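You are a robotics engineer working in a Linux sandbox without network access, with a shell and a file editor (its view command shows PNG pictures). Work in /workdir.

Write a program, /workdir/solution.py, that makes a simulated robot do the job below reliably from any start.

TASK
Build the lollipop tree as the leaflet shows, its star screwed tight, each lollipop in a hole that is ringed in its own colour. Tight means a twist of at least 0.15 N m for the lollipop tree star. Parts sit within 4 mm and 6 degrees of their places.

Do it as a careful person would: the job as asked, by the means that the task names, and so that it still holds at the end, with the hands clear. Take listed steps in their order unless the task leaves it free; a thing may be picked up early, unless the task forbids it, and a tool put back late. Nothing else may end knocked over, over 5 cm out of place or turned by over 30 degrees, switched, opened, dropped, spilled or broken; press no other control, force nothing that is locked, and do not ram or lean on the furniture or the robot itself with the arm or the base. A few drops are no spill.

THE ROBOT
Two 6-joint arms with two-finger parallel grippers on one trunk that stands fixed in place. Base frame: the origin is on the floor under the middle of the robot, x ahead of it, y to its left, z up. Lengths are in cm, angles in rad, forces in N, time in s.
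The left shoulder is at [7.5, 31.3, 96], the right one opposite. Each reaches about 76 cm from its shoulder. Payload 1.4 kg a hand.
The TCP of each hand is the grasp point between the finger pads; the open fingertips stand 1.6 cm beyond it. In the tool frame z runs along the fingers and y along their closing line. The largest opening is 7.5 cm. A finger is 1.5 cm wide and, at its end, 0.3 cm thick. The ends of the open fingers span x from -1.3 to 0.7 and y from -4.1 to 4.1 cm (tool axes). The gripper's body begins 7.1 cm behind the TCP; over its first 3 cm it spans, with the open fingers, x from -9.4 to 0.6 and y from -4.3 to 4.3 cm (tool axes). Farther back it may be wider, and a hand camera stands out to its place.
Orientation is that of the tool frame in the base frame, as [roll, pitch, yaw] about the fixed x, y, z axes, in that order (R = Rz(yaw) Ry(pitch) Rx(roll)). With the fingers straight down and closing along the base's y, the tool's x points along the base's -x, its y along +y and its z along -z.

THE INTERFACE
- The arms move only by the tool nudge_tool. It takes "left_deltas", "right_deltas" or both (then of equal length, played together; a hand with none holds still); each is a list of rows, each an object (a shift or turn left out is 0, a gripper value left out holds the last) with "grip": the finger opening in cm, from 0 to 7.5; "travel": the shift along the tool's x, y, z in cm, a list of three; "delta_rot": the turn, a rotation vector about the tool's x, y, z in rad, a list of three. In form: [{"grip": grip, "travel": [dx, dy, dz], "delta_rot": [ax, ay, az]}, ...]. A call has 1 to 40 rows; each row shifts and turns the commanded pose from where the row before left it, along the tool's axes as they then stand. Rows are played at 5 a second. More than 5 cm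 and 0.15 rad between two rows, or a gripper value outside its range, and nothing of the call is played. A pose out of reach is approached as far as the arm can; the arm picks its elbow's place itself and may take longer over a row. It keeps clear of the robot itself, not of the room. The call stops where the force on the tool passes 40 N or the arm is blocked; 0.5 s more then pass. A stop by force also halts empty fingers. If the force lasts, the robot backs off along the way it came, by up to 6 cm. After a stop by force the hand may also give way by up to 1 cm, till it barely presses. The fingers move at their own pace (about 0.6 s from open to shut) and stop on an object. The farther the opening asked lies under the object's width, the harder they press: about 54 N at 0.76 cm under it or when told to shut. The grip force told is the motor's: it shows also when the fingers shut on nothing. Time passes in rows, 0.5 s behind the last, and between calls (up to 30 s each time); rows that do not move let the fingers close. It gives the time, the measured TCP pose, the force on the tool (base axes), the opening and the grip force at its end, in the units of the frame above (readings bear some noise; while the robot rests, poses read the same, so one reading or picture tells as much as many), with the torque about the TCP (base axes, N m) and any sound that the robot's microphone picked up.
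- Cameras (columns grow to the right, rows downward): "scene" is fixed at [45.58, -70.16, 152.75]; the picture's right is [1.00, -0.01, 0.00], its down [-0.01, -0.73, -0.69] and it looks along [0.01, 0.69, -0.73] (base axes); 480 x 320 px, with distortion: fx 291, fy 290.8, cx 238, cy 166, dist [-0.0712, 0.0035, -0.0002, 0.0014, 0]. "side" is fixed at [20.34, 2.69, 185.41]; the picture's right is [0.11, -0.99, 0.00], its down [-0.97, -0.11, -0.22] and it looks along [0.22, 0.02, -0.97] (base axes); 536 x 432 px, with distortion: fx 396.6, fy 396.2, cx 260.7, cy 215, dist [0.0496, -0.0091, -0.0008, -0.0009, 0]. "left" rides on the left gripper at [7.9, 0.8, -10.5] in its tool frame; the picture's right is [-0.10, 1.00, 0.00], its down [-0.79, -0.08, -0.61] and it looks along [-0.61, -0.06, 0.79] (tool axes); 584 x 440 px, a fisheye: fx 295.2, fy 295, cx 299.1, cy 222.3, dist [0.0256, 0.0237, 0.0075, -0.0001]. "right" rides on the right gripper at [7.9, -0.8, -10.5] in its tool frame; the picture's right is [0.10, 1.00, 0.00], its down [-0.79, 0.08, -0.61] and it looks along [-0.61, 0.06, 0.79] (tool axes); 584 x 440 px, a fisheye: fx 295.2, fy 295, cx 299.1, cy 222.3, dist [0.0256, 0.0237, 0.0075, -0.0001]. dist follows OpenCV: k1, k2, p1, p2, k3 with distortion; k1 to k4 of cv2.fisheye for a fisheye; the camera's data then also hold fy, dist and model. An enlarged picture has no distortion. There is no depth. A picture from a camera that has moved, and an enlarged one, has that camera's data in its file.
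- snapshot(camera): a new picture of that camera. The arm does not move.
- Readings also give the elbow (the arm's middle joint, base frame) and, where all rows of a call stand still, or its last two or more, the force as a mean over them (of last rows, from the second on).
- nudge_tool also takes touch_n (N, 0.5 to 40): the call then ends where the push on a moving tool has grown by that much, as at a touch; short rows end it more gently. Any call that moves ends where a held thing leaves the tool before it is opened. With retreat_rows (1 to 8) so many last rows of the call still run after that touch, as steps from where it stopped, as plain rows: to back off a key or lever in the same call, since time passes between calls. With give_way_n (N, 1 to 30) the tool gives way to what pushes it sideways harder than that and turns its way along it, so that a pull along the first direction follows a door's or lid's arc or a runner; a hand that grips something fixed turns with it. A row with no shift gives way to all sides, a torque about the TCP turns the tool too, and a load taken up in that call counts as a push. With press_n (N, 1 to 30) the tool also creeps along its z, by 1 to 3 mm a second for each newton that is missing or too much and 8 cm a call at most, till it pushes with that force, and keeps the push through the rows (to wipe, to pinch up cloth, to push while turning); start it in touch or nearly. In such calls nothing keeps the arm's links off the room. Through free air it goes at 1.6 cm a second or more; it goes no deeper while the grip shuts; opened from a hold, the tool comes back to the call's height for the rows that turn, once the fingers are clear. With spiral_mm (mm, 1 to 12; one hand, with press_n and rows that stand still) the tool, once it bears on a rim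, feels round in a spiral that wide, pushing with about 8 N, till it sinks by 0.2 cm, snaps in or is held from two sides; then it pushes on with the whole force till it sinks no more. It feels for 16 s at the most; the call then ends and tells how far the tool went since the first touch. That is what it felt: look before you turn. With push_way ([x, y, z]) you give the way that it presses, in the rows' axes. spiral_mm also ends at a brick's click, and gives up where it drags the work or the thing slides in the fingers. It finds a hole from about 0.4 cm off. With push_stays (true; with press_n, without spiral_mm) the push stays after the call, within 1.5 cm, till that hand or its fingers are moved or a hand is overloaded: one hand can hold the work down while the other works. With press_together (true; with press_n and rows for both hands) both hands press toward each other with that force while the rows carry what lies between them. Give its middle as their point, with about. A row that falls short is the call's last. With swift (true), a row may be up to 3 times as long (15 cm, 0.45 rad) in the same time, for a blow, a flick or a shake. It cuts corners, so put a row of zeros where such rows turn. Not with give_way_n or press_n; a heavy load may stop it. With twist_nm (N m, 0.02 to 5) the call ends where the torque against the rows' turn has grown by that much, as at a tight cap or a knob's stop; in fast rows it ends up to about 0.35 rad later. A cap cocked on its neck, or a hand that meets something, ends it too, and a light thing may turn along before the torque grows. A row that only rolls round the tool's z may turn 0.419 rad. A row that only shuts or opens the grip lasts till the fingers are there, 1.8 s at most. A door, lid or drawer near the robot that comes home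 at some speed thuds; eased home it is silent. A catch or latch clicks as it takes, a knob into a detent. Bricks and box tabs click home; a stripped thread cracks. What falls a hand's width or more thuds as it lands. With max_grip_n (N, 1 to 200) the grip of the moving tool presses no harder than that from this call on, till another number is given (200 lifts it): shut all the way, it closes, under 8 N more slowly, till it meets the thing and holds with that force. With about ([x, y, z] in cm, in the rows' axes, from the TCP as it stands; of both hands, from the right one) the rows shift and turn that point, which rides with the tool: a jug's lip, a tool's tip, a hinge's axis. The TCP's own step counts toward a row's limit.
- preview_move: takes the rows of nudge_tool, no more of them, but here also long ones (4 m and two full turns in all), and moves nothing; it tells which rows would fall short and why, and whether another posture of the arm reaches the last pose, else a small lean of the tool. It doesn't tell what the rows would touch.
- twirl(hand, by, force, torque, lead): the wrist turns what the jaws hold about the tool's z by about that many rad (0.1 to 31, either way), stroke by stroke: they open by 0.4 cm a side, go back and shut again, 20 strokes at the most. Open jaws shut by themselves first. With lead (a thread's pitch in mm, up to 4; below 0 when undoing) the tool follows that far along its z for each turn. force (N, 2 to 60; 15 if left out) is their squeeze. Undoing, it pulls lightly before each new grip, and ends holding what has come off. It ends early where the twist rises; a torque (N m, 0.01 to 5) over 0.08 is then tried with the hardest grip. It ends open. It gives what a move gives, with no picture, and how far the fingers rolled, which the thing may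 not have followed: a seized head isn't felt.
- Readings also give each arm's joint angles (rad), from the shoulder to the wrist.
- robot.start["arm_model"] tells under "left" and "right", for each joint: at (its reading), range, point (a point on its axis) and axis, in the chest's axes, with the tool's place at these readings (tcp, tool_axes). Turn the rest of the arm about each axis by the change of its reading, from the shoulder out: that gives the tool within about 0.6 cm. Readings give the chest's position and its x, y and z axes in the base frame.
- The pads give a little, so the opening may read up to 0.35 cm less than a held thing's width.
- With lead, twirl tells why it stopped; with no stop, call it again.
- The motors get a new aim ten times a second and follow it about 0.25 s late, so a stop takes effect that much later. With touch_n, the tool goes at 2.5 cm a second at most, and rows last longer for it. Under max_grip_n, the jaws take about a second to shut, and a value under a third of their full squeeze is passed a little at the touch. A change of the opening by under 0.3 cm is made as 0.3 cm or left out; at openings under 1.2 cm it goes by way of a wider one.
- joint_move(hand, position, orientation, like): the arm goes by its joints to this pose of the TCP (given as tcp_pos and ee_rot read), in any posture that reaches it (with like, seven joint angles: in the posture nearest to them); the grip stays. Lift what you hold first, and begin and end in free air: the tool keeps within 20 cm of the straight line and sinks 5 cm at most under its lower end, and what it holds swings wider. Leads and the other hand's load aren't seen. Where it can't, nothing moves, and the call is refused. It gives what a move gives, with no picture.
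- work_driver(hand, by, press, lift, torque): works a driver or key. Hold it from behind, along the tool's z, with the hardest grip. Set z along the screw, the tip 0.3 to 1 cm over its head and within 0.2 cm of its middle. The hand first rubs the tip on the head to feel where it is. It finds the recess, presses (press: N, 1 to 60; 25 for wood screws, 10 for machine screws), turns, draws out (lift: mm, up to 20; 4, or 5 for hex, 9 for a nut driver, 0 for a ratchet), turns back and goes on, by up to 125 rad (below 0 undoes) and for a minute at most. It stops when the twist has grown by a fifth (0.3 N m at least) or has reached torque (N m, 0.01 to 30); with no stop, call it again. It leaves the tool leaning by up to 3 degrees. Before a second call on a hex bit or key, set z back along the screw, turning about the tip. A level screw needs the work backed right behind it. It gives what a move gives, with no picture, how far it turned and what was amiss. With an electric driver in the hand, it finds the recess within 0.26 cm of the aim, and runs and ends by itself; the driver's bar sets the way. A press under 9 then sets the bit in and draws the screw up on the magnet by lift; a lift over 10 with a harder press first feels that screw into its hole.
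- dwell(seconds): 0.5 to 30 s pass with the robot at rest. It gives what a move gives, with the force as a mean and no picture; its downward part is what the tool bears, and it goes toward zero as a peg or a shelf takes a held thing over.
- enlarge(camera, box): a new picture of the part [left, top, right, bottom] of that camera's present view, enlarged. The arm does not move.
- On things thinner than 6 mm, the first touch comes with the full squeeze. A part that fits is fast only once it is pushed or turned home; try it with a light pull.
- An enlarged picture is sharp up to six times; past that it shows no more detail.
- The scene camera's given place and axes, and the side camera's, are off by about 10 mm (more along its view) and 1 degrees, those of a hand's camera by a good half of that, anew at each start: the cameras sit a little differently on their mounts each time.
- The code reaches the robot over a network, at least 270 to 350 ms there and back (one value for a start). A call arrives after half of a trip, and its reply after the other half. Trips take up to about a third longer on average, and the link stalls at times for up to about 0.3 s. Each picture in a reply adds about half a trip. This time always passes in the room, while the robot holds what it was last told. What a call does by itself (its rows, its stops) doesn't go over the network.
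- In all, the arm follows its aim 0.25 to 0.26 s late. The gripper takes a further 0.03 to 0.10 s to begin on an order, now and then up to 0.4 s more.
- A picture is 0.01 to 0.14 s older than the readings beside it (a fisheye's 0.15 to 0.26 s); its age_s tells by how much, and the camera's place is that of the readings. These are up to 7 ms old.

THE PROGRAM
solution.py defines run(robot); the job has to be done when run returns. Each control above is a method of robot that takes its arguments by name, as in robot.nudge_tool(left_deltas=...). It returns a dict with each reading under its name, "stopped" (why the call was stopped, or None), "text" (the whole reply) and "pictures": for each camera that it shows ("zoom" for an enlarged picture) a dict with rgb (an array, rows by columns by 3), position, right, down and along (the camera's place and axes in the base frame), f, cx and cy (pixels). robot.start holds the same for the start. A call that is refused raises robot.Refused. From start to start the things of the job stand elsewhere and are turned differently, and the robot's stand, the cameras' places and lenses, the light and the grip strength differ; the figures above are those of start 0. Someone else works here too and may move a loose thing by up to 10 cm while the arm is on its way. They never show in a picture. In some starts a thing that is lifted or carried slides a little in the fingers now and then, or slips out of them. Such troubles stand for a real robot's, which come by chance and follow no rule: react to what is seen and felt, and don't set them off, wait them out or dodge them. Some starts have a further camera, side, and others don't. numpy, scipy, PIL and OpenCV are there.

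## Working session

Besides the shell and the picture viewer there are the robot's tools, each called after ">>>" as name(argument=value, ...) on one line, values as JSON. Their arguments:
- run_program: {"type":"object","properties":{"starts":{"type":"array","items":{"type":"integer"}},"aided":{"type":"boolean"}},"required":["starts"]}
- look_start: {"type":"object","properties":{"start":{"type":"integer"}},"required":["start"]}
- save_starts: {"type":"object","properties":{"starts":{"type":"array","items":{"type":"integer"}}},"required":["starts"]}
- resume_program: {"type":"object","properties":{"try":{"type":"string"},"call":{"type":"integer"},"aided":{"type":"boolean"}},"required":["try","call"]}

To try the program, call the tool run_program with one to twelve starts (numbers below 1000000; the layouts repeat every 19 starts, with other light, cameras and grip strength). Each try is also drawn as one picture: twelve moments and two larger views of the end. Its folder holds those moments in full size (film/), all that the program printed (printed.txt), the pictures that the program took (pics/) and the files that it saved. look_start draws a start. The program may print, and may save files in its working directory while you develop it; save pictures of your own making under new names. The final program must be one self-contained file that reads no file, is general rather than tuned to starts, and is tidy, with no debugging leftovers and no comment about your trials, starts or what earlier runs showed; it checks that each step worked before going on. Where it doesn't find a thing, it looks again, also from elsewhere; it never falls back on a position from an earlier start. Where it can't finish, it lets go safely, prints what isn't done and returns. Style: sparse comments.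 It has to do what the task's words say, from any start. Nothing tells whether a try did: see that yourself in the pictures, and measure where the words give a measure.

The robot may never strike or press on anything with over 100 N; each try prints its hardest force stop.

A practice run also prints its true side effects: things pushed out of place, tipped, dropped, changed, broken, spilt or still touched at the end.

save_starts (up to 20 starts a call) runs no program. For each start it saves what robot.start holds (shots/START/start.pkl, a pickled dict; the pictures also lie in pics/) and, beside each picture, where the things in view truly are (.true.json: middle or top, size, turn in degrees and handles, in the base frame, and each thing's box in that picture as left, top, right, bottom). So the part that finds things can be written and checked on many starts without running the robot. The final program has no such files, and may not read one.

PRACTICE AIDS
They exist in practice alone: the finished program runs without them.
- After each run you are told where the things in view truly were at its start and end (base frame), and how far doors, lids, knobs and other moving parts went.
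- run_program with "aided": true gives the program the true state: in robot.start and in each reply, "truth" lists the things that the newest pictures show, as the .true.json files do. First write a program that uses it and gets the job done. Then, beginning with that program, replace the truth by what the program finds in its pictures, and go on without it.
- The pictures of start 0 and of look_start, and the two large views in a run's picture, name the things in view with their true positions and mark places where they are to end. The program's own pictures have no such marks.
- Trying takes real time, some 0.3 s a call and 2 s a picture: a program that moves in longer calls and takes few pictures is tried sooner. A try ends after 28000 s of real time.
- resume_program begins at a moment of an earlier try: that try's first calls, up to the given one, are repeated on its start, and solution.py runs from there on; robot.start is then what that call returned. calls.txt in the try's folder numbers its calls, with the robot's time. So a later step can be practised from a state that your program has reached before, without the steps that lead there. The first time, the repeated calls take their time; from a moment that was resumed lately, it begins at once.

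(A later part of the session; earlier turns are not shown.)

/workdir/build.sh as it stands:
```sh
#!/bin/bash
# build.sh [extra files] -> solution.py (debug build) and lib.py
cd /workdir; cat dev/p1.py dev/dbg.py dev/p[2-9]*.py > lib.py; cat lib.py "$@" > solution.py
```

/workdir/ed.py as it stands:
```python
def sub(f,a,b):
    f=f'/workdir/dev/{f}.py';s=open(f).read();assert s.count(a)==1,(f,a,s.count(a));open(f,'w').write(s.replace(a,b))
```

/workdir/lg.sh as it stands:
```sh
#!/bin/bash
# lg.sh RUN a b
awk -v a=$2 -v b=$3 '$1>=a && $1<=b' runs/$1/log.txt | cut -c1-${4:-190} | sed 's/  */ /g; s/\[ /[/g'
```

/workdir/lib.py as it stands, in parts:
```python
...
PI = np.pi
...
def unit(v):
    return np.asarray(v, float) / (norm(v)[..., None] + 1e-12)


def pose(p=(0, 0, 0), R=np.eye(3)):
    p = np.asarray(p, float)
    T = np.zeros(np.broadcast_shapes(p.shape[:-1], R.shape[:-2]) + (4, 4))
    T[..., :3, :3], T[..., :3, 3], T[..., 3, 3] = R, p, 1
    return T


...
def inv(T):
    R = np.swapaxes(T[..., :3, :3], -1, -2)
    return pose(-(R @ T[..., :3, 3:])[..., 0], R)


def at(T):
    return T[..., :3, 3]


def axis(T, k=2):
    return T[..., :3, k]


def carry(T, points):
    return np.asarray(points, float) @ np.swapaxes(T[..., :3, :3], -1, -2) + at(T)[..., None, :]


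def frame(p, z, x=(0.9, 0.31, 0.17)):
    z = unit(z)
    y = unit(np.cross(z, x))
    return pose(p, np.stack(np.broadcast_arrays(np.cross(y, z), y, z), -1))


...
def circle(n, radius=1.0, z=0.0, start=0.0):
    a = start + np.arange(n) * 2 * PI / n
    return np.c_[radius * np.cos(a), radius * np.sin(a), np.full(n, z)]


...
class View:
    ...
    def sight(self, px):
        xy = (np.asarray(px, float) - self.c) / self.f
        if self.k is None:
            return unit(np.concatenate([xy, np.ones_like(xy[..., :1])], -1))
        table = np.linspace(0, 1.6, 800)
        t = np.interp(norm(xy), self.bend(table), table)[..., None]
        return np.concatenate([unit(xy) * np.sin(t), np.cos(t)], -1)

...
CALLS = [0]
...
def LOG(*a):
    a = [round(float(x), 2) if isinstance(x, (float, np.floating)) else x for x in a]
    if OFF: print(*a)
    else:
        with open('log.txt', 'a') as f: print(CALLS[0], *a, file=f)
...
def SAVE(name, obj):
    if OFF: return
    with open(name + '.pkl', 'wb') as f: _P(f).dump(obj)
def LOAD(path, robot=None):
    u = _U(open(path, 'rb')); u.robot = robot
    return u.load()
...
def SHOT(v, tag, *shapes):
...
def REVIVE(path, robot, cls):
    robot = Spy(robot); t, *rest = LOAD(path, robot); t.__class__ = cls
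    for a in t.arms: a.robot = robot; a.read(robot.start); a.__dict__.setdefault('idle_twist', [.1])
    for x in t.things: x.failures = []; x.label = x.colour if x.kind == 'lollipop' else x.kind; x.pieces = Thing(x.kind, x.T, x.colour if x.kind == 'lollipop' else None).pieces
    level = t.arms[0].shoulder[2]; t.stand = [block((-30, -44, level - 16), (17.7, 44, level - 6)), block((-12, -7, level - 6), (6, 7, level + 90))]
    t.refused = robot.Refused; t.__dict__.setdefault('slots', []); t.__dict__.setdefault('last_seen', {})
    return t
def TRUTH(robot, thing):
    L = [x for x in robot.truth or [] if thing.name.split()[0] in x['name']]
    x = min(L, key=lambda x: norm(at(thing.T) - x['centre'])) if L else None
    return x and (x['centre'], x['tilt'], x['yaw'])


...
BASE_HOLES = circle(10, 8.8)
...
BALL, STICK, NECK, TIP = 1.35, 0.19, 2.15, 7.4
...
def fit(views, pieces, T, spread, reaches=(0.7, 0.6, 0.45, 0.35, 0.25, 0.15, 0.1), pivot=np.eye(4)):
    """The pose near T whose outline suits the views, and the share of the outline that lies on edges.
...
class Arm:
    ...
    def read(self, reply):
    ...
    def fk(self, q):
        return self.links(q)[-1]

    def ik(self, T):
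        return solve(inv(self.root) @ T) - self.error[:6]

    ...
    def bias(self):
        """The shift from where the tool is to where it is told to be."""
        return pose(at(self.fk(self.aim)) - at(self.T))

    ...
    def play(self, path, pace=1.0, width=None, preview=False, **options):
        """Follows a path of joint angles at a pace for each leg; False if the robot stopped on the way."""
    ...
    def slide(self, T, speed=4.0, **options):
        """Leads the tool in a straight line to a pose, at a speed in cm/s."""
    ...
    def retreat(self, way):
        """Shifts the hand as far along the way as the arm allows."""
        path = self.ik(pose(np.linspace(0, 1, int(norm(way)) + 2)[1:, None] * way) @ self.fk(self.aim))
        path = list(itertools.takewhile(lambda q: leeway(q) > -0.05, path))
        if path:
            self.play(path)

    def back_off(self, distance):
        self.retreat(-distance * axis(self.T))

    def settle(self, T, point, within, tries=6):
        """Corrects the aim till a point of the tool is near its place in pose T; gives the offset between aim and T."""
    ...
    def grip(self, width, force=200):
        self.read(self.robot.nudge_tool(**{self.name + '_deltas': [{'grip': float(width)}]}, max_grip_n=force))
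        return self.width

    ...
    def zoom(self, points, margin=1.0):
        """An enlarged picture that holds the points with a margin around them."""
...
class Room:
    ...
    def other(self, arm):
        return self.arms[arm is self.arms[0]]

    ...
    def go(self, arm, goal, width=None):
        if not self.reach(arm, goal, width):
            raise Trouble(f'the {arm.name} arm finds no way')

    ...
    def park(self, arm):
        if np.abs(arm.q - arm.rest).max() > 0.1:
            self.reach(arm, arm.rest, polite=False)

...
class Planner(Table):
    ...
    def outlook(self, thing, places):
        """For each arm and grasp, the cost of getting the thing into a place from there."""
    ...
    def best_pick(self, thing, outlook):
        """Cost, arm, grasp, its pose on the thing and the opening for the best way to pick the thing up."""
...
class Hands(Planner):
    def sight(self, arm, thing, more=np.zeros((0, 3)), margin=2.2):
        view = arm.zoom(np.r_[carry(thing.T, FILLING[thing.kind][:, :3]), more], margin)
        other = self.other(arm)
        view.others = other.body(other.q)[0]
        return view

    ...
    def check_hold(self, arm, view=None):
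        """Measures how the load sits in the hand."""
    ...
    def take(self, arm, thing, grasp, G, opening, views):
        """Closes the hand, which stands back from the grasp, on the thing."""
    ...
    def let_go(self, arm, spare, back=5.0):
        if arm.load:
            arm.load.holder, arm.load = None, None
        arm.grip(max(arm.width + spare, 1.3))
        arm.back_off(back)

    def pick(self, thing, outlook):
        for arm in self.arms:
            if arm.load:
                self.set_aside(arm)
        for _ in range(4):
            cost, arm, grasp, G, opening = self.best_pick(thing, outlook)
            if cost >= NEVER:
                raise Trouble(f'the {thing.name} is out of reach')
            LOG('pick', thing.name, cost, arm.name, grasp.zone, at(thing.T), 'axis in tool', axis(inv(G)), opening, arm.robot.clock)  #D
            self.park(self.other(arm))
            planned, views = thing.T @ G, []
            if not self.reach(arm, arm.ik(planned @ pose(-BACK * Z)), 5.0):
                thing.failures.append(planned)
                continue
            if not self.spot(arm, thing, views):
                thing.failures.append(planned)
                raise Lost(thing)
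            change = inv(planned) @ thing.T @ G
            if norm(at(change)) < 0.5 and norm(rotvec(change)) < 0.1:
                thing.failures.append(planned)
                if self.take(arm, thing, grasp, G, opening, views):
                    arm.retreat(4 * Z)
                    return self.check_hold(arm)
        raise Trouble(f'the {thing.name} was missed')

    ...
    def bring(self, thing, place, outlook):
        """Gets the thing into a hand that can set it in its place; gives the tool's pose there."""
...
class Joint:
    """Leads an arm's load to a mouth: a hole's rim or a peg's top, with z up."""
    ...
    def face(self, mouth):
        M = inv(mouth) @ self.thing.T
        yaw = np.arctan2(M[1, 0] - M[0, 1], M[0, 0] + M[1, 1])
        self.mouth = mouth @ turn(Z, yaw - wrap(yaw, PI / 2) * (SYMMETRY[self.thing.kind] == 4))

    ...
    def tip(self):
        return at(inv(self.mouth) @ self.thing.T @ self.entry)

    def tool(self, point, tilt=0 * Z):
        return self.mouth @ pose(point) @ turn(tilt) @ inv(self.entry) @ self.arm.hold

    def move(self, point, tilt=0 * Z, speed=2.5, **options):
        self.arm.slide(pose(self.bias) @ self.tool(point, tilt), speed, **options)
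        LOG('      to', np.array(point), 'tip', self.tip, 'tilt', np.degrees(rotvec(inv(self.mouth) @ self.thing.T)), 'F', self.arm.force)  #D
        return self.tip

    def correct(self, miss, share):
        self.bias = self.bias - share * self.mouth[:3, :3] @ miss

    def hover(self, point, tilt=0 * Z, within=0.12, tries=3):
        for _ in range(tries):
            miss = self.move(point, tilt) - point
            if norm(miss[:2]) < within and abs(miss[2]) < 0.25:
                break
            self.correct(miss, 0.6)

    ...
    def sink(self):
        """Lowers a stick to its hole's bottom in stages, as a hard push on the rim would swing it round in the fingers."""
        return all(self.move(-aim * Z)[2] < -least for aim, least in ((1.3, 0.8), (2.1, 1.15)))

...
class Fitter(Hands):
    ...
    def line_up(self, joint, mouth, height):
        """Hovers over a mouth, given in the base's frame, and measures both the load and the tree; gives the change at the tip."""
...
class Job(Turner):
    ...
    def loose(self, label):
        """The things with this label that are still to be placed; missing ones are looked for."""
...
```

View /workdir/a.png

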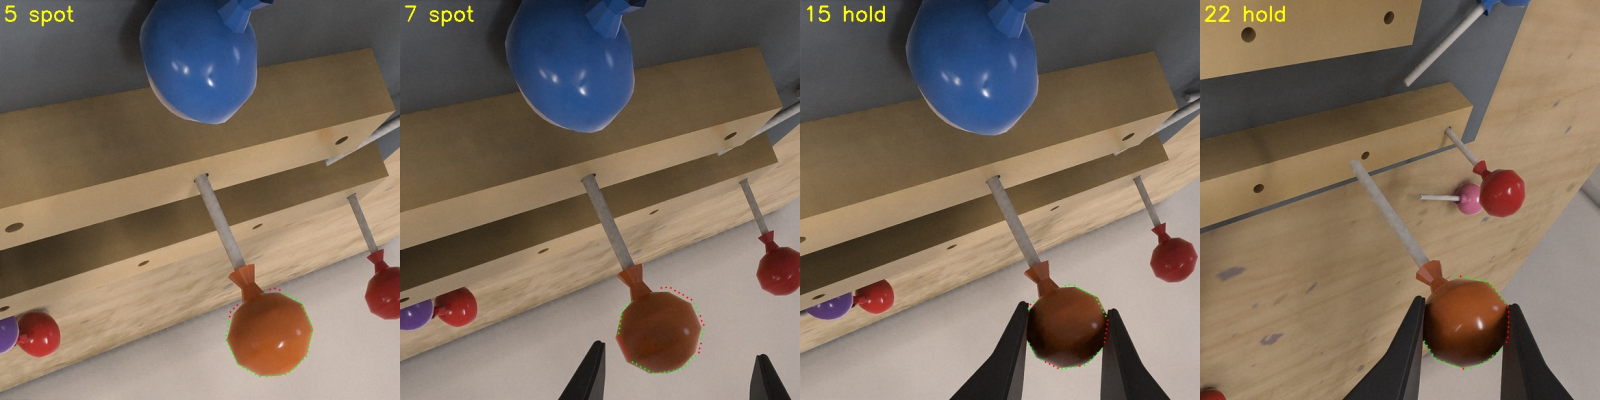

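```bash
cd /workdir && export OMP_NUM_THREADS=1 OPENBLAS_NUM_THREADS=1; cat > t8.py <<'E'
exec(open('tl.py').read())
for f in ['0007_spot','0015_hold','0022_hold']:
    v,sh=LOAD(f'runs/035_start5/dbg/{f}.pkl');a=v.arm
    print(f,at(v.tool),'aim',at(a.fk(a.aim)),'q',v.q,'aim',a.aim,'F',a.force,'thing',at(sh[0][1]),axis(sh[0][1]))
E
python t8.py; sed -n 185,215p runs/035*/calls.txt | tr '\n' ';'
```

```text
0007_spot [39.62 31.62 84.96] aim [39.91 31.26 84.56] q [ 1.05  1.16  0.99 -0.07 -0.27  0.7 ] aim [ 1.04  1.16  1.   -0.07 -0.26  0.69] F [-3.8 -8.4  1.1] thing [42.09 33.37 83.43] [ 0. -0.  1.]
0015_hold [41.21 32.71 83.98] aim [41.77 32.55 87.36] q [ 1.03  1.3   0.73  0.08 -0.23  0.71] aim [ 1.02  1.24  0.72  0.13 -0.24  0.68] F [ 7.8 14.  -8.4] thing [41.99 33.42 83.68] [-0.15 -0.08  0.99]
0022_hold [32.44 29.09 91.12] aim [32.1  29.22 91.12] q [1.   0.93 1.07 0.27 0.21 0.84] aim [1.01 0.93 1.08 0.27 0.21 0.84] F [ 6.6  9.9 -1.3] thing [32.81 29.99 90.56] [-0.04 -0.19  0.98]
185 314.9 s nudge_tool;186 317.0 s nudge_tool;187 317.4 s enlarge;188 322.2 s preview_move;189 330.6 s nudge_tool;190 331.0 s preview_move;191 336.7 s nudge_tool;192 337.1 s enlarge;193 339.1 s nudge_tool;194 339.4 s enlarge;195 340.8 s nudge_tool;196 341.9 s nudge_tool;197 343.0 s nudge_tool;198 344.0 s nudge_tool;199 345.9 s nudge_tool;200 347.1 s nudge_tool;201 349.0 s nudge_tool;202 349.4 s enlarge;203 351.5 s preview_move;204 353.9 s nudge_tool;205 354.4 s preview_move;206 356.0 s nudge_tool;207 356.5 s preview_move;208 358.1 s nudge_tool;209 358.5 s enlarge;210 359.6 s preview_move;211 367.0 s nudge_tool;212 367.5 s enlarge;213 369.5 s nudge_tool;214 369.9 s enlarge;215 371.8 s nudge_tool;
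```

```bash
cd /workdir && export OMP_NUM_THREADS=1 OPENBLAS_NUM_THREADS=1; cat > t8.py <<'E'
exec(open('tl.py').read())
import re
for r in sys.argv[1:]:
  L=open(f'runs/{r}/log.txt').read().split('\n');pick=None
  for l in L:
    if ' pick ' in l and 'lollipop' in l: pick=l
    if 'hand over' in l: pick=None
    m=re.match(r'(\d+)\s+spot',l)
    if m and pick: last=int(m[1])
    m=re.match(r'(\d+)\s+hold',l)
    if m and pick:
        try: v,sh=LOAD(f'runs/{r}/dbg/{int(m[1]):04d}_hold.pkl');v0,sh0=LOAD(f'runs/{r}/dbg/{last:04d}_spot.pkl')
        except Exception as e: continue
        a=v.arm;T0=sh0[0][1]
        if axis(T0)[2]>.95 and at(T0)[2]<85: print(r,m[1],pick.split()[2],pick.split()[5:7],at(T0),'lag',at(a.fk(a.aim))-at(v.tool),'rose',at(sh[0][1])-at(T0),'ax',axis(inv(v.tool)@T0),l.split('moved')[1].split(']')[1][:7])
        pick=None
E
python t8.py 033_start0 033_start2 033_start5 033_start15 028_start4 028_start5 | sed 's/  */ /g; s/\[ /[/g'
```

```text
033_start0 770 purple ['left', 'ball'] [56.75 8.5 83.42] lag [0.1 0.07 0.47] rose [-0.19 0.1 3.02] ax [-0.33 -0.26 -0.91] 4.24 q
033_start0 892 purple ['left', 'ball'] [54.83 8.69 83.81] lag [0.14 0.07 0.57] rose [-0.11 -0.07 3.14] ax [0.5 0.01 -0.86] 0.01 q
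033_start0 1102 orange ['right', 'ball'] [57.49 -21.02 82.93] lag [0.03 0.12 0.46] rose [-0.03 0.04 3.16] ax [-0.12 0.65 -0.75] 4.54 q
033_start0 1819 green ['right', 'ball'] [50.03 -27.79 82.8 ] lag [-0.02 0.08 0.2 ] rose [-0.04 0.02 3.4 ] ax [0.01 0.26 -0.97] 3.34 q
033_start0 1995 green ['right', 'ball'] [52.16 -4.22 83.46] lag [0.23 0.01 0.67] rose [-0.14 -0. 3.32] ax [-0.42 0.5 -0.76] 3.84 q
033_start2 322 purple ['left', 'ball'] [55.87 26.48 82.59] lag [0.03 -0.21 0.36] rose [0.03 0.22 3.56] ax [-0.26 -0.63 -0.73] 2.53 q
033_start2 596 purple ['left', 'ball'] [61.36 0.01 83.3 ] lag [0.32 -0.13 0.82] rose [-0.28 0.1 2.87] ax [-0.76 0.48 -0.43] 8.43 q
033_start2 828 orange ['right', 'ball'] [61.12 -8.45 83.41] lag [0.14 0.18 0.68] rose [-0.04 0.12 3.23] ax [-0.48 0.65 -0.59] 7.69 q
033_start2 982 blue ['left', 'ball'] [62.97 19.83 82.59] lag [0.68 -0.26 3.62] rose [-0.55 0.18 0.18] ax [-0.16 -0.46 -0.87] 12.31 
033_start2 1299 green ['right', 'ball'] [53.72 -34.98 82.62] lag [0.05 -0.04 0.36] rose [0.05 0.08 3.79] ax [-0.15 0.5 -0.86] 1.93 q
033_start5 200 red ['left', 'ball'] [48.67 45.75 83.2 ] lag [0. -0.06 0.43] rose [0.06 -0.01 3.47] ax [-0.13 -0.64 -0.76] 1.79 q
033_start5 283 red ['left', 'ball'] [51.83 8.69 83.97] lag [0.15 -0.17 0.28] rose [-0.05 -0.07 3.51] ax [-0.29 -0.5 -0.81] 7.83 q
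033_start5 701 orange ['left', 'ball'] [42.31 33.18 83.17] lag [0.09 0.01 0.2 ] rose [0.03 -0.03 3.56] ax [-0.33 0.25 -0.91] 4.51 q
033_start5 1342 green ['right', 'ball'] [46.59 2.03 83.92] lag [0.04 -0.09 0.38] rose [0.13 0.12 3.35] ax [-0. 0.49 -0.87] 6.94 q
033_start15 782 orange ['right', 'ball'] [56.46 -22. 82.75] lag [-0.23 -0.14 -0.18] rose [0.49 -0.01 4.08] ax [-0.15 0.51 -0.85] 4.06 q
033_start15 1112 blue ['left', 'ball'] [56.39 26.4 82.71] lag [0.2 0.01 0.13] rose [-0.11 0.08 3.37] ax [0. -0.25 -0.97] 4.91 q
033_start15 1454 blue ['left', 'ball'] [50.13 10.17 83.34] lag [0.16 -0.03 0.34] rose [-0.01 -0.02 3.59] ax [-0.61 -0.26 -0.74] 4.01 q
028_start4 462 orange ['right', 'ball'] [58.29 -21.71 82.76] lag [-0.18 -0.05 0.45] rose [0.21 0.1 3.3 ] ax [-0.15 0.5 -0.85] 3.99 q
028_start4 602 blue ['left', 'ball'] [57.83 26.84 82.48] lag [0.01 0.28 0.55] rose [-0.24 -0.04 3.4 ] ax [0. -0.25 -0.97] 2.55 q
028_start4 756 green ['right', 'ball'] [50.78 -28.52 82.73] lag [-0.15 0.1 0.57] rose [0.05 0.17 3.5 ] ax [0. 0.25 -0.97] 1.35 q
028_start4 1878 pink ['left', 'ball'] [50.89 -15.95 82.7 ] lag [0.32 0.09 0.9 ] rose [0.04 0.26 3.3 ] ax [-0.29 -0.49 -0.82] 2.22 q
028_start4 1921 pink ['right', 'ball'] [50.72 -22.36 82.62] lag [0.09 -0.39 0.3 ] rose [-0.2 0.45 3.41] ax [-0.14 0.51 -0.85] 4.1 q 
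028_start4 1988 pink ['right', 'ball'] [58.07 -15.61 82.51] lag [0.13 0.08 0.58] rose [-0.03 -0.08 3.26] ax [-0.15 -0.49 -0.86] 1.86 q
```

```bash
cd /workdir && export OMP_NUM_THREADS=1 OPENBLAS_NUM_THREADS=1; cat ed.py; python - <<'E'
from ed import sub
sub('p7', """                if self.take(arm, thing, grasp, G, opening, views):
                    arm.retreat(4 * Z)
                    return self.check_hold(arm)
""", """                if self.take(arm, thing, grasp, G, opening, views) and self.lift(arm):
                    return self.check_hold(arm)
""")
sub('p7', """    def pick(self, thing, outlook):""", """    def lift(self, arm):
        \"\"\"Raises the load; a stick that binds in its hole is eased out, or else let go.\"\"\"
        start, aim = at(arm.T), at(arm.fk(arm.aim))
        for _ in range(3):
            arm.shift_to(aim + 4 * Z)
            if at(arm.bias)[2] < 1.6:
                return True
            astray = unit((at(arm.T) - start) * [1, 1, 0])
            for sway in 0 * Z, -astray, *carry(frame(0 * Z, Z, astray), circle(3, 0.7)):
                arm.shift_to(aim + sway + 2.6 * Z)
                LOG('   bound', at(arm.T) - start, at(arm.bias), arm.force)  #D
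                if at(arm.bias)[2] < 1.1:
                    break
        arm.shift_to(aim + (at(arm.T) - start) * Z)
        self.let_go(arm, 1.2)
        return False

    def pick(self, thing, outlook):""")
sub('p3', """    def back_off(self, distance):""", """    def shift_to(self, point):
        self.retreat(point - at(self.fk(self.aim)))

    def back_off(self, distance):""")
E
./build.sh dev/e1.py
```

```text
def sub(f,a,b):
    f=f'/workdir/dev/{f}.py';s=open(f).read();assert s.count(a)==1,(f,a,s.count(a));open(f,'w').write(s.replace(a,b))
```

>>> resume_program(try="033_start5", call=187, aided=true)

```text
start 5: the program ran to its end; ended at 949 s after 237 calls; force stops 0; side effects: wk lolly is still touched; picture: runs/036_start5/film.png
truly, at the start (base frame, cm): lollipop tree trunk middle [65.4, 37.8, 75.5], turned -87.0 degrees; lollipop tree upper tier middle [32.7, 43.0, 76.4], turned 37.0 degrees; lollipop tree bead middle [33.0, -11.0, 76.2], turned -90.0 degrees; red ball lollipop middle [51.4, 43.4, 79.3], turned -90.0 degrees; orange ball lollipop middle [47.0, -32.6, 76.2], turned -90.0 degrees; green ball lollipop middle [31.0, -31.3, 76.2], turned -1.0 degrees; blue ball lollipop middle [37.1, 30.9, 76.2], turned 76.0 degrees; purple ball lollipop middle [52.2, -31.6, 76.2], turned 85.0 degrees; red ball lollipop middle [63.8, 26.7, 75.3], turned 144.0 degrees; orange ball lollipop middle [44.4, 31.4, 79.3], turned -90.0 degrees; green ball lollipop middle [39.6, -31.6, 76.2], turned 136.0 degrees; blue ball lollipop middle [45.8, 43.5, 76.2], turned -140.0 degrees; purple ball lollipop middle [57.5, 25.7, 75.3], turned 98.0 degrees; pink ball lollipop middle [44.6, -11.5, 79.3], turned -90.0 degrees; pink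 ball lollipop middle [47.8, 48.9, 75.3], turned 169.0 degrees; pink ball lollipop middle [51.4, -11.4, 79.3], turned -90.0 degrees
truly, at the end (base frame, cm): lollipop tree trunk middle [43.2, 6.8, 83.6], turned -92.0 degrees; lollipop tree upper tier middle [43.1, 6.8, 86.5], turned -2.0 degrees; lollipop tree bead middle [33.0, -11.0, 76.2], turned -90.0 degrees; red ball lollipop middle [51.2, 43.3, 79.3], turned -89.0 degrees; orange ball lollipop middle [47.0, -32.6, 76.2], turned -90.0 degrees; green ball lollipop middle [31.0, -31.3, 76.2], turned -1.0 degrees; blue ball lollipop middle [37.0, 30.9, 76.2], turned 76.0 degrees; purple ball lollipop middle [52.2, -31.6, 76.2], turned 85.0 degrees; red ball lollipop middle [63.8, 26.7, 75.3], turned 145.0 degrees; orange ball lollipop middle [50.9, 2.1, 81.6], turned 133.0 degrees; green ball lollipop middle [39.6, -31.6, 76.2], turned 136.0 degrees; blue ball lollipop middle [45.7, 43.5, 76.2], turned -140.0 degrees; purple ball lollipop middle [57.5, 25.7, 75.3], turned 98.0 degrees; pink ball lollipop middle [44.5, -11.5, 79.3], turned -90.0 degrees; pink ball lollipop middle [47.8, 48.9, 75.3], turned 169.0 degrees; pink ball lollipop middle [51.3, -11.3, 79.3], turned -90.0 degrees
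```

```bash
cd /workdir; ./lg.sh 036_start5 0 30 | cut -c1-150; grep -E "RESULT|spiral|scan" runs/036_start5/log.txt | sed 's/  */ /g; s/\[ /[/g' | cut -c1-330
```

```text
0 pick orange lollipop 11.3 right ball [42.23 33.15 83.23] axis in tool [-0.75 0.5 -0.43] 4.22 0
5 spot orange lollipop [-0.11 0.2 0.16] [0. 0. -0.] q 0.78
7 spot orange lollipop [0.02 -0.02 0.01] [0. 0. -0.] q 0.73
12 take right ball off [0.13 -0.07 0.05] [0.01 -0.11 -0. ]
13 width 2.58 2.62 52.8
15 bound [-0.23 -0.23 0.44] [0.64 0.02 2.04] [5.3 8.8 -3.4]
15 bound [-0.23 -0.23 0.44] [0.64 0.02 2.04] [5.3 8.8 -3.4]
16 bound [-0.33 -0.4 0.51] [0.26 -0.32 1.96] [10.1 14.8 -7.3]
17 bound [-0.08 -0.32 0.8 ] [1.17 -0.04 1.68] [-3.9 -4.4 -1.8]
18 bound [-0.25 -0.03 1.32] [0.46 0.49 1.16] [-5.4 -9.5 0.3]
20 hold orange lollipop [-0.4 0.05 0.88] [-0.73 0.49 -0.48] moved [-0.07 0.05 0.08] 2.89 q 0.58
20 setting 0.84 1000.0 least 0.72
20 hand over orange lollipop to left stick axis in tool [1. 0. -0.] [43.43 30.98 93.3 ] 355.2
22 go right 1 [43.07 31.06 92.51] off 0.87
23 hold orange lollipop [-0.43 0.05 0.92] [-0.71 0.5 -0.5 ] moved [-0.03 0. 0.04] 1.39 q 0.71
26 spot orange lollipop [-0.11 0.31 -0.23] [1.49 -0.68 -1.08] q 0.56
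28 spot orange lollipop [0.07 -0.02 -0. ] [0.31 0.15 0.05] q 0.8
65 scan R [-0.16 -0.15 0.04] [-3.4 -2. 0.9]
66 scan R [-0.14 -0.06 0.05] [2.6 0.8 1.7]
67 scan R [-0. 0.1 0.03] [-3. -0.8 1.4]
67 RESULT R 0 0 0.0 [-0. 0.1 0.03] 28.2
76 scan T [-0.41 0.07 0.08] [-3.5 -1.5 0.6]
77 scan T [-0.3 -0.12 0.05] [5.2 2.1 2.7]
78 scan T [0.15 -0.08 -0.35] [-9.7 -4.9 0.7]
80 RESULT T 3 True 0.0 [-0.01 -0.06 -1.5 ] 31.8
87 scan C [0.08 -0.05 -0.49] [0.7 -0.1 0.4]
89 RESULT C 1 True 0.0 [0.07 0.01 -1.54] 15.1
95 spiral clock: 533.7 left_tcp_pos: [25.72, 36.98, 104.01] left_ee_rot: [3.142, 0.443, -2.794] left_ft_force: [-1.0, -0.3, -0.5] left_mean force: [-0.15, -0.24, -0.24] left_torque: [-0.01, -0.02, 0.0] left_grip_width: 1.45 left_finger_force: 0.0 left_joint angles: [-0.339, -0.447, 0.0, 1.944, 1.201, 1.576, 0.009] left_elbow: [-
95 RESULT S 0 0 0.0 [-1.48 0.05 -0.14] 22.0
102 scan R [-0.53 0.12 -0.02] [-9. -6.1 5.2]
103 scan R [-0.58 0.02 0.01] [1.4 0.1 5.2]
104 scan R [-0.56 -0.09 -0.01] [-2.1 -1. 3.1]
104 RESULT R 0 0 0.0 [-0.56 -0.09 -0.01] 28.4
111 scan T [0.35 -0.06 -0.07] [-4.2 -2.9 4.7]
112 scan T [0.17 -0.16 -0.06] [1.1 -1.8 6.3]
113 scan T [-0.03 -0.13 -0.11] [-5.3 -3.7 3.8]
113 RESULT T 0 0 0.0 [-0.03 -0.13 -0.11] 29.0
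122 scan C [0.12 0.15 -0.67] [1.9 1. -0.1]
124 RESULT C 1 True 0.0 [0.18 -0.03 -1.33] 15.7
132 spiral clock: 631.5 left_tcp_pos: [25.72, 36.98, 104.0] left_ee_rot: [3.14, 0.442, -2.795] left_ft_force: [-0.9, 0.2, 0.0] left_mean force: [-0.01, -0.12, -0.06] left_torque: [0.0, 0.03, 0.0] left_grip_width: 1.45 left_finger_force: 0.0 left_joint angles: [-0.337, -0.445, 0.0, 1.943, 1.201, 1.576, 0.009] left_elbow: [-2.81, 
133 RESULT S 1 False 0.0 [-3.1 -1.07 3.48] 12.2
139 scan R [-0.48 0.09 -0.02] [-7.4 -2.6 0.6]
140 scan R [-0.42 -0.05 -0. ] [0.2 -0.6 2.3]
141 scan R [0.07 0.02 -0. ] [-3.5 -1.1 0.7]
141 RESULT R 0 0 0.15 [0.07 0.02 -0. ] 26.7
148 scan T [-0.53 0.12 0.08] [-2.6 -2.2 1.1]
149 scan T [-0.37 -0.09 0.09] [7.8 2.9 1.5]
150 scan T [0.24 -0.1 -0.36] [-4.7 -2.5 -0.3]
152 RESULT T 3 True 0.15 [0.11 -0.19 -1.57] 31.8
158 scan C [0.09 0.07 0.04] [0.9 -0.4 0.4]
159 scan C [0.06 0.07 0.08] [2.2 0.7 0.4]
160 scan C [0.1 0.06 0.1 ] [2.2 0.9 -0.8]
160 RESULT C 0 0 0.15 [0.1 0.06 0.1 ] 27.0
168 spiral clock: 750.1 left_tcp_pos: [25.74, 36.97, 104.02] left_ee_rot: [3.14, 0.442, -2.795] left_ft_force: [-0.1, -0.5, 0.0] left_mean force: [-0.14, 0.0, -0.14] left_torque: [0.0, 0.0, 0.01] left_grip_width: 1.45 left_finger_force: 0.2 left_joint angles: [-0.337, -0.443, 0.0, 1.943, 1.203, 1.576, 0.009] left_elbow: [-2.81, 
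170 RESULT S 1 True 0.15 [0.03 0.1 -1.57] 19.2
176 scan R [0.19 -0.1 0.06] [-1.2 -1.9 -0.1]
177 scan R [0.07 -0.04 -0.03] [1.2 0. 0.7]
178 scan R [0.1 -0.06 0.05] [-2.7 0.1 -0.3]
178 RESULT R 0 0 0.15 [0.1 -0.06 0.05] 26.7
185 scan T [0.13 0.11 -0.74] [-2.1 -1.1 -0.6]
187 RESULT T 1 True 0.15 [0.06 -0.18 -1.59] 16.5
193 scan C [0.18 0.02 -0.01] [3.7 1.2 -0.3]
194 scan C [0.12 0.03 0.02] [1.9 1.2 0.2]
195 scan C [0.16 -0.02 0.04] [0. -0.4 0.6]
195 RESULT C 0 0 0.15 [0.16 -0.02 0.04] 26.8
201 spiral clock: 846.7 left_tcp_pos: [25.76, 36.97, 104.04] left_ee_rot: [3.14, 0.442, -2.795] left_ft_force: [-0.6, -0.4, -0.1] left_mean force: [-0.19, -0.09, -0.04] left_torque: [0.03, 0.03, 0.01] left_grip_width: 1.45 left_finger_force: 0.0 left_joint angles: [-0.337, -0.443, 0.0, 1.941, 1.203, 1.576, 0.01] left_elbow: [-2.
203 RESULT S 1 True 0.15 [0.02 0.01 -1.58] 16.0
210 scan R [0.23 0.14 -0.53] [-7.5 -2.7 0.8]
212 RESULT R 1 True 0.15 [0.08 0.08 -1.58] 15.2
219 scan T [-0.43 -0.09 0.07] [-4.7 -1.7 0.7]
220 scan T [-0.39 -0.2 0.09] [1.6 0.4 2.1]
221 scan T [-0.07 -0.11 0.08] [-2.6 -1.5 0.2]
221 RESULT T 0 0 0.15 [-0.07 -0.11 0.08] 28.7
227 scan C [0.08 0.07 -0.09] [-0.2 -0.2 0.7]
228 scan C [0.14 0.07 -0.3 ] [0.5 0.6 -0.4]
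230 RESULT C 2 True 0.15 [0.1 0.1 -1.52] 21.9
236 spiral clock: 947.9 left_tcp_pos: [25.78, 36.96, 104.04] left_ee_rot: [3.14, 0.442, -2.795] left_ft_force: [-0.2, 0.1, 0.4] left_mean force: [-0.17, 0.01, -0.04] left_torque: [0.0, 0.04, -0.02] left_grip_width: 1.45 left_finger_force: 0.0 left_joint angles: [-0.335, -0.442, 0.0, 1.939, 1.203, 1.578, 0.01] left_elbow: [-2.79,
236 RESULT S 0 0 0.15 [-1.63 -0.05 -0.11] 22.3
```

```bash
cd /workdir && cat dev/p2b.py; sed -n 1,75p dev/p2c.py; grep -n "ENTRY\|SUNK\|RISE\|BACK\b" dev/p6.py | head
```

```text
# ---------------------------------------------------------------- the parts' shapes

def plate(corners, half):
    return np.array([[x, y, z] for x, z in corners for y in (-half, half)])


def square(side, z0, z1):
    return brick([-side / 2, side / 2], [-side / 2, side / 2], [z0, z1])


def star_pieces(middle=3.26, reach=2.28, notch=1.08, half=0.56):
    rim = [(r * np.sin(k * PI / 5), middle + r * np.cos(k * PI / 5)) for k in range(10) for r in [notch if k % 2 else reach]]
    return [plate([rim[k - 1], rim[k], rim[k + 1], (0, middle)], half) for k in range(0, 10, 2)]


def ring_pieces(holes, colours):
    return [(colour, hole + circle(32, 1.05)) for hole, colour in zip(holes, colours)]


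BALL, STICK, NECK, TIP = 1.35, 0.19, 2.15, 7.4
BALL_SPREAD = [0.3] * 3 + [1e-3] * 3
PEG, SQUARE, BODY, SHAFT, ROD = 1.6, 1.38, 7.75, 10.75, 14.35
DISC, HUB, BEAD = 1.85, 3.05, 2.6
TIER_HOLES = circle(4, 4.6, DISC, PI / 4)
GLOBE = np.vstack([circle(36, 1.39 * np.cos(a), 1.4 * np.sin(a)) for a in np.linspace(-PI / 2, PI / 2, 6)])
SHAPES = {
    'lollipop': [(None, GLOBE), ('', tube(0.43, -NECK, -1.2, 12))],
    'trunk': [('wood', square(SQUARE, -PEG, 0)), ('wood', tube(1.5, 0, BODY)), ('wood', square(SQUARE, BODY, SHAFT)),
              ('steel', tube(0.3, SHAFT, ROD, 12))],
    'tier': ring_pieces(TIER_HOLES, ['pink'] * 4),
    'bead': [('teal', tube(1.4, 0, BEAD))],
    'star': [('yellow', tube(1.4, 0, 1.5)), ('yellow', tube(0.85, 1.5, 2.5))] + [('yellow', p) for p in star_pieces()],
}


def silhouette(view, pieces, T):
    """Points on a shape's outline in its own frame, the outward direction there in the picture, and their pieces."""
    M = inv(frame(at(view.T), at(T) - at(view.T))) @ T
    flatten = lambda points: (lambda c: c[:, :2] / c[:, 2:] * M[2, 3])(carry(M, points))
    loops = []
    for _, points in pieces:
        order = cv2.convexHull(flatten(points).astype(np.float32), returnPoints=False)[:, 0]
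        loops.append(points[np.r_[order, order[0]]])
    rims = [flatten(loop) for loop in loops]
    found = []
    for k, (loop, rim) in enumerate(zip(loops, rims)):
        way = np.r_[0, np.cumsum(norm(np.diff(rim, axis=0)))]
        marks = np.arange(0.05, way[-1] - 0.05, max(0.15, way[-1] / 100))
        here, ahead = (np.stack([np.interp(s, way, c) for c in loop.T], 1) for s in (marks, marks + 0.01))
        free = np.full(len(here), pieces[k][0] != '')
        for other in rims[:k] + rims[k + 1:]:
            out = unit(np.diff(other, axis=0)) @ [[0, -1], [1, 0]]
            free &= ((flatten(here)[:, None] - other[:-1]) * out).sum(-1).max(1) > 0.06
        found.append((here[free], ahead[free], np.full(free.sum(), k)))
    here, ahead, piece = map(np.concatenate, zip(*found))
    return here, unit(view.project(carry(T, ahead)) - view.project(carry(T, here))) @ [[0, -1], [1, 0]], piece


def edges(view, pieces, T, reach):
    """For each outline point that can be seen, the nearest fitting edge within reach cm and how sure it is."""
    points, normal, piece = silhouette(view, pieces, T)
    px = view.project(carry(T, points))
    scale = view.f[0] / norm(carry(T, points) - at(view.T))
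    half = int(np.clip(2 * reach * np.median(scale), 4, 80))
    steps = np.arange(-half - 4, half + 5) / 2
    line = px[:, None] + normal[:, None] * steps[:, None]
    rgb, tone = view.sample(view.smooth, line, 1.0), view.sample(view.tone, line, -9.0)
    odd = np.zeros(tone.shape[:2])
    for k in set(piece):
        odd[piece == k] = unlike(tone[piece == k], pieces[k][0], 1.0)
    slope = norm(rgb[:, 6:-2] - rgb[:, 2:-6]) / (norm(rgb).mean(1, keepdims=True) + 40)
    inner, outer = odd[:, :-8], odd[:, 8:]
    dark = view.sample(unhidden(view), line) < 0.5
    peak = slope >= ndimage.maximum_filter1d(slope, 3, axis=1)
    peak[:, [0, -1]] = False
    fits = peak * np.tanh(slope / 0.12) * np.exp(-(inner / 3) ** 4) * np.clip(0.35 + (outer - inner) / 2, 0, 1) * ~dark[:, 8:]
    row, best = np.arange(len(px)), np.argmax(fits * np.exp(-0.5 * (steps[4:-4] * 2 / half) ** 2), 1).clip(1, 2 * half - 1)
    a, b, c = (slope[row, best + k] for k in (-1, 0, 1))
    shift = steps[4:-4][best] + np.clip((a - c) / (4 * (a - 2 * b + c) - 1e-9), -0.25, 0.25)
    shown = ~dark[:, half] & ~dark[:, half + 8] | (fits[row, best] > 0.3)
    return [v[shown] for v in (points, normal / scale[:, None], px + normal * shift[:, None], fits[row, best])]


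def fit(views, pieces, T, spread, reaches=(0.7, 0.6, 0.45, 0.35, 0.25, 0.15, 0.1), pivot=np.eye(4)):
    """The pose near T whose outline suits the views, and the share of the outline that lies on edges.

    spread is the doubt about T along and about the axes of the pivot, a frame fixed in the shape."""
    start, back = T @ pivot, inv(pivot)
    x = np.zeros(6 + 2 * len(views))
    sway = np.r_[spread, np.full(2 * len(views), 0.04)]
    for reach in reaches:
        sets = [edges(view, pieces, T, reach) for view in views]
        sure = np.concatenate([s[3] for s in sets])
        if not len(sure):
            return T, 0.0

        def miss(x):
            M = start @ twist(x) @ back
            return np.concatenate([((v.project(carry(M, p)) - px) * n).sum(1) + unit(n) @ x[6 + 2 * k:8 + 2 * k]
                                   for k, (v, (p, n, px, _)) in enumerate(zip(views, sets))])

        r = miss(x)
        J = np.stack([(miss(x + d) - r) / 1e-4 for d in np.eye(len(x)) * 1e-4], 1)
        step = np.zeros(len(x))
        for width in (reach, reach / 2, reach / 3, reach / 4):
            weight = sure / (1 + ((r + J @ step) / width) ** 2) ** 2 / (0.05 + reach / 3) ** 2
            step = -np.linalg.solve(J.T * weight @ J + np.diag(sway ** -2), J.T * weight @ r + x / sway ** 2)
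        x += step
        T = start @ twist(x) @ back
    return T, float(np.sum((sure > 0.25) & (np.abs(r + J @ step) < 0.08)) / (len(sure) + 5))


def stick_evidence(view, colour, ball, ways, fine):
    """For each direction from the ball, how much the view speaks for a stick that runs and, if fine, ends there."""
    eye = at(view.T)
    across = unit(np.cross(ways, ball - eye))[:, None]
    length = norm(np.cross(ways, unit(ball + 5 * ways - eye)))

    def look(along, offsets):
        points = ball + ways[:, None] * along[..., None]
        px = view.project(points)
        rays = unit(points - eye)
        beside = norm(np.cross(ball - eye, rays)) > BALL + 0.2
        px = px[:, :, None] + (view.project(points + STICK * across) - px)[:, :, None] * np.array(offsets)[:, None]
        seen = view.sample(unhidden(view), px).min(-1) * (beside | (norm(points - eye) < norm(ball - eye) - 1.5))
        return view.sample(view.smooth, px, 1.0), view.sample(view.tone, px, -9.0), seen, beside

    def contrast(a, b):
        return np.tanh((norm(a - b) / (norm(a + b) / 2 + 60) / 0.07) ** 2)

    rgb, tone, seen, _ = look(np.linspace(NECK + 0.4, TIP - 0.25, 14), [-1.4, -0.7, 0, 0.7, 1.4])
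    white = np.exp(-(norm(tone[..., 1:4, :2]).mean(-1) / 0.33) ** 4) * np.clip(tone[..., 1:4, 2].mean(-1) * 3 + 4, 0, 1)
    left, right = contrast(rgb[..., 0, :], rgb[..., 1, :]), contrast(rgb[..., 3, :], rgb[..., 4, :])
    sides = white * (0.25 * (left + right) + 0.5 * np.sqrt(left * right))
    score = 9 * np.sqrt(length) * (seen * (sides - 0.3)).mean(1)
    _, tone, seen, beside = look(np.array([NECK - 0.15]), [-1.2, 0, 1.2])
    score += (seen * beside)[:, 0] * (3 * np.exp(-(unlike(tone, colour, 1.0) / 3.5) ** 4).mean((1, 2)) - 2)
    if fine:
        bulge = 0.85 * STICK * np.sqrt(1 - length ** 2)
        rgb, _, seen, _ = look(TIP + (bulge[:, None] + np.arange(0.05, -0.9, -0.1)) / np.maximum(length, 0.2)[:, None], [-0.3, 0.3])
        change = contrast(rgb[:, 1:], rgb[:, :-1]).mean(-1) * seen[:, 1:] * seen[:, :-1]
        score += 1.5 * change[:, 0] - 1.5 * change[:, 2:].max(1) + norm(rgb[:, 0] - rgb[:, 1]).mean(-1) / 300 * seen[:, 0]
    return score


def aim_stick(views, pieces, T, sway):
    """A lollipop's pose with the stick turned to suit the views, and the evidence for it; sway is the doubt about its direction."""
    expected, evidence = -axis(T), 0.0

    def best(azimuths, slopes, fine):
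        E = frame(0 * Z, at(T) - at(views[-1].T), -axis(T))
        azimuth, slope = grid(azimuths, angle(axis(E), -axis(T)) + slopes)
        ways = np.c_[np.sin(slope) * np.cos(azimuth), np.sin(slope) * np.sin(azimuth), np.cos(slope)] @ E[:3, :3].T
        score = np.mean([stick_evidence(view, pieces[0][0], at(T), ways, fine) for view in views], 0)
        k = np.argmax(score - np.log1p((angle(ways, expected) / sway) ** 2))
        return frame(at(T), -ways[k], axis(T, 0)), score[k]

    for wide in 0.45, PI:
        if evidence < 3:
            T, evidence = best(np.arange(-wide, wide, 0.012), np.arange(-wide, wide, 0.09 + wide / 30), False)
    for _ in range(2):
        T, _ = best(np.arange(-0.03, 0.031, 0.005), np.arange(-0.2, 0.2, 0.004), True)
        T, _ = fit(views, pieces, T, BALL_SPREAD, (0.15, 0.1, 0.08))
    return best(np.arange(-0.03, 0.031, 0.003), np.arange(-0.05, 0.05, 0.002), True)


def locate(views, thing, guesses, spread, pivot, sway=0):
    """The pose near one of the guesses that suits the views best, and how well the last view shows it."""
    T, quality = max((fit(views, thing.pieces, T, spread, pivot=pivot) for T in guesses), key=lambda result: result[1])
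    if len(views) > 1:
        quality = fit(views[-1:], thing.pieces, T, [0.05] * 3 + [1e-3] * 3, (0.1,))[1]
    if thing.kind == 'lollipop' and sway and quality > 0.2:
        aimed, evidence = aim_stick(views, thing.pieces, T, sway)
        T = aimed if evidence > 3 or evidence > 1.5 and angle(axis(aimed), axis(T)) < 0.1 else T
        LOG('      evidence', evidence) if evidence < 3 else 0  #D
        quality = quality if evidence > 3 else min(quality, 0.4)
    return T, quality


# ---------------------------------------------------------------- finding the parts

SWEETS = ['red', 'orange', 'green', 'blue', 'purple', 'pink']
PAINT = {'trunk': 'wood', 'tier': 'white', 'bead': 'teal', 'star': 'yellow'}
MIDDLE = {'lollipop': 0, 'trunk': BODY / 2, 'tier': DISC, 'bead': BEAD / 2, 'star': 2.3}


class Thing:
    def __init__(self, kind, T, colour=None):
        self.kind, self.T, self.colour = kind, T, colour or PAINT[kind]
        self.name, self.label = f'{colour} {kind}' if colour else kind, colour or kind
        self.pieces = [(self.colour if c is None else c, points) for c, points in SHAPES[kind]]
        self.holder, self.placed, self.failures = None, False, []

    @property
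    def middle(self):
        return at(self.T) + MIDDLE[self.kind] * axis(self.T)

    @property
    def upright(self):
        return axis(self.T)[2] > 0.97 and not self.holder

    def showing(self, views):
        """The nearest views that show this thing's colour where it is taken to be."""
        def shows(view):
            patch = view.project(carry(frame(self.middle, self.middle - at(view.T)), circle(8, 0.7)))
            return np.mean((unlike(view.sample(view.tone, patch), self.colour) < 2.5) * view.sample(unhidden(view), patch)) > 0.4

        return sorted([v for v in views if norm(at(v.T) - self.middle) < 55 and shows(v)], key=lambda v: norm(at(v.T) - self.middle))[:6]


def woodiness(view):
    def grade():
        u, v = view.tone[..., 0], view.tone[..., 1]
        return np.clip((u - 0.42) / 0.13, 0, 1) * (u < 0.9) * (np.abs(v - 0.2 * u) < 0.09)

    return view.kept('woodiness', grade)


class Census:
    """For each cell of a box of space, the share of the views that show each colour there."""
    STEP = 0.6

    def __init__(self, views, low, high):
        self.low, self.views = np.array(low), views
        axes = [np.arange(a, b, self.STEP, dtype=np.float32) for a, b in zip(low, high)]
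        cells = np.stack(grid(*axes), 1)
        counts = np.zeros((len(COLOURS) + 2, len(cells)), np.float32)
        for view in views:
            near = np.flatnonzero(norm(cells - at(view.T)) < 48)
            px = np.rint(view.project(cells[near]))
            clear = view.sample(unhidden(view), px) > 0.5
            near, px = near[clear], px[clear]
            counts[view.sample(colours(view), px).astype(int), near] += 1
            counts[-1, near] += view.sample(woodiness(view), px)
        self.shares = (counts / np.maximum(counts[:-1].sum(0) + 0.5, 3)).reshape([-1] + [len(a) for a in axes])

    def share(self, colour):
        return self.shares[-1 if colour == 'wood' else COLOURS.index(colour)]

    def peaks(self, colour, least, apart, most):
        level = ndimage.gaussian_filter(self.share(colour), 1.0, mode='constant')
        tops = np.argwhere((level > least) & (level == ndimage.maximum_filter(level, 3)))
        found = []
        for point in tops[np.argsort(-level[tuple(tops.T)])] * self.STEP + self.low:
            if len(found) < most and all(norm(point - p) > apart for p in found):
                found.append(point)
        return found

    def filled(self, colour, points):
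        return ndimage.map_coordinates(self.share(colour), np.moveaxis((points - self.low) / self.STEP, -1, 0), order=1).mean(-1)


5:BACK = 6.0
56:    shut, coming = spheres(grasp.G, hand(grasp.width + 0.16)), spheres(grasp.G @ pose(-np.arange(0.5, BACK)[:, None] * Z), hand(grasp.width + 0.6))
62:ENTRY = {'lollipop': -TIP, 'trunk': -PEG, 'tier': 0, 'bead': 0, 'star': 0}
63:SUNK = {'lollipop': 1.5, 'trunk': PEG, 'tier': SHAFT - BODY, 'bead': ROD - BODY - HUB, 'star': 0}
64:RISE = {'lollipop': 3.0, 'trunk': 3.0, 'tier': 8.0, 'bead': 4.8, 'star': 2.2}
132:        rise, loose = RISE[thing.kind], width + 0.8
136:        slim, hover = thing.kind == 'lollipop', (SUNK[thing.kind] + 0.9) * Z
137:        shown = carry((T @ inv(np.asarray(holds)))[alive], hover + (ENTRY[thing.kind] + np.array([[0], [3]][:1 + slim])) * Z)[:, :, None]
172:            stages = [(0 * Z, back, width + spare) for back in (0, 1, 2, 3.5)] + [(0 * Z, BACK, 5), (4 * Z, 0, width)]
206:            path = taker.ik(T[n] @ pose(-np.array([0, 3, BACK])[:, None] * Z))
```

```bash
cd /workdir && export OMP_NUM_THREADS=1 OPENBLAS_NUM_THREADS=1; cat > dev/e1.py <<'E'
class Lab(Job):
    def hold_over(self,slot):
        place=self.base@slot.home;loose=self.loose(slot.label);outlook=self.outlook(loose[0],[place])
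        thing=min(loose,key=lambda t:self.best_pick(t,outlook)[0]);T=self.bring(thing,place,outlook);arm=thing.holder
        self.park(self.other(arm));self.go(arm,arm.ik(pose(3*Z)@T));return arm,Joint(arm,self.base@pose(slot.mouth))
    def pic(self,j,tag):
        v=j.arm.zoom(at(j.mouth),1.0);SAVE(f'dbg/{CALLS[0]:04d}_tip',(v,j.mouth,j.tip,tag,j.arm.aim,j.arm.motors))
    def scan(self,j):
        arm=j.arm
        j.hover(.3*Z,tries=2);b=j.bias.copy()
        for k in range(3):
            depth=.45
            if k==0 and j.move(-depth*Z,speed=1.5)[2]<-.3: return 1
            j.correct((j.tip)*[1,1,0],.7)
            P=[(X*np.cos(a)+Y*np.sin(a))*(.6-.4*a/(8*PI)) for a in np.linspace(0,8*PI,39)]
            arm.play(list(arm.ik(np.array([pose(j.bias)@j.tool(p-depth*Z) for p in P]))))
            LOG('      scan',j.tip)
            if j.tip[2]<-.25: j.bias=b;return 1
        j.bias=b;return 0
    def ball(self,j,tag):
        arm,thing=j.arm,j.thing
        v=self.sight(arm,thing);T=pose(at(thing.T)*[1,1,0]+(j.mouth[2,3]+TIP-1.58)*Z)
        T,q=max((fit([v],thing.pieces,pose(s)@T,[.5,.5,.03,1e-3,1e-3,1e-3]) for s in [0*Z,*circle(5,.7)]),key=lambda r:r[1])
        LOG('BALL',tag,at(T)-at(j.mouth),'q',q,'truth',TRUTH(arm.robot,thing));SHOT(v,'ball',(thing.pieces,T))
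        return frame(at(T),at(T)-at(j.mouth)+.8*Z,axis(thing.T,0))
    def release(self,j,m):
        arm,thing=j.arm,j.thing;y=unit(axis(inv(j.mouth)@arm.T,1)*[1,1,0]);x=np.cross(y,Z)
        d={'E':y,'e':-y,'F':x,'f':-x,'P':0*Z}[m]
        j.move(-1.9*Z);level=j.tip[2]
        if m=='P': j.move((level-.15)*Z)
        else:
            j.move((level+.3)*Z+.4*d,.052*np.cross(Z,d))
        LOG('variant',m,j.mouth[:3,:3]@d,'level',level)
        self.ball(j,'held')
        inhand=at(inv(arm.hold));arm.load=thing.holder=None
        arm.grip(arm.width+2.0)
        thing.T=self.ball(j,'OPEN '+m)
        T=pose(at(thing.T)-carry(arm.T,[inhand])[0])@arm.T
        arm.slide(arm.bias@T);arm.settle(T,inhand,.12,2)
        arm.grip(0);thing.T=self.ball(j,'again');arm.hold=inv(thing.T)@arm.T;arm.load,thing.holder=thing,arm
        j.face(j.mouth)
def run(robot):
    t=REVIVE('/workdir/runs/033_start5/at187.pkl',robot,Lab)
    lower=sorted(map(Slot,t.ring_colours,BASE_HOLES),key=lambda slot:-slot.mouth[0])
    slot=lower[0];arm,j=t.hold_over(slot)
    for n in range(4):
        if t.line_up(j,slot.mouth,.9)>.35: t.line_up(j,slot.mouth,.9)
        off=0*Z;press=[.3,.6,.3,.6][n]
        j.hover(off+.3*Z,tries=2);t.pic(j,'hover')
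        for p in [0*Z,-.3*Z,-.6*Z,-.9*Z]+[s*a-press*Z for a in (X,Y) for s in (0,.3,.6,0,-.3,-.6)]:
            j.move(off+p,speed=1.5);t.pic(j,p)
            if j.tip[2]<-.35: LOG('IN');break
        arm.retreat((1.2-j.tip[2])*Z);j.bias=at(arm.bias)
    for n in range(8):
        t.line_up(j,slot.mouth,.9)
        if t.scan(j) and j.sink(): break
        arm.retreat((1.2-j.tip[2])*Z);j.bias=at(arm.bias)
    else: return
    for m in 'PEeFf'*3:
        t.release(j,m)
E
./build.sh dev/e1.py
```

```text
(no output)
```

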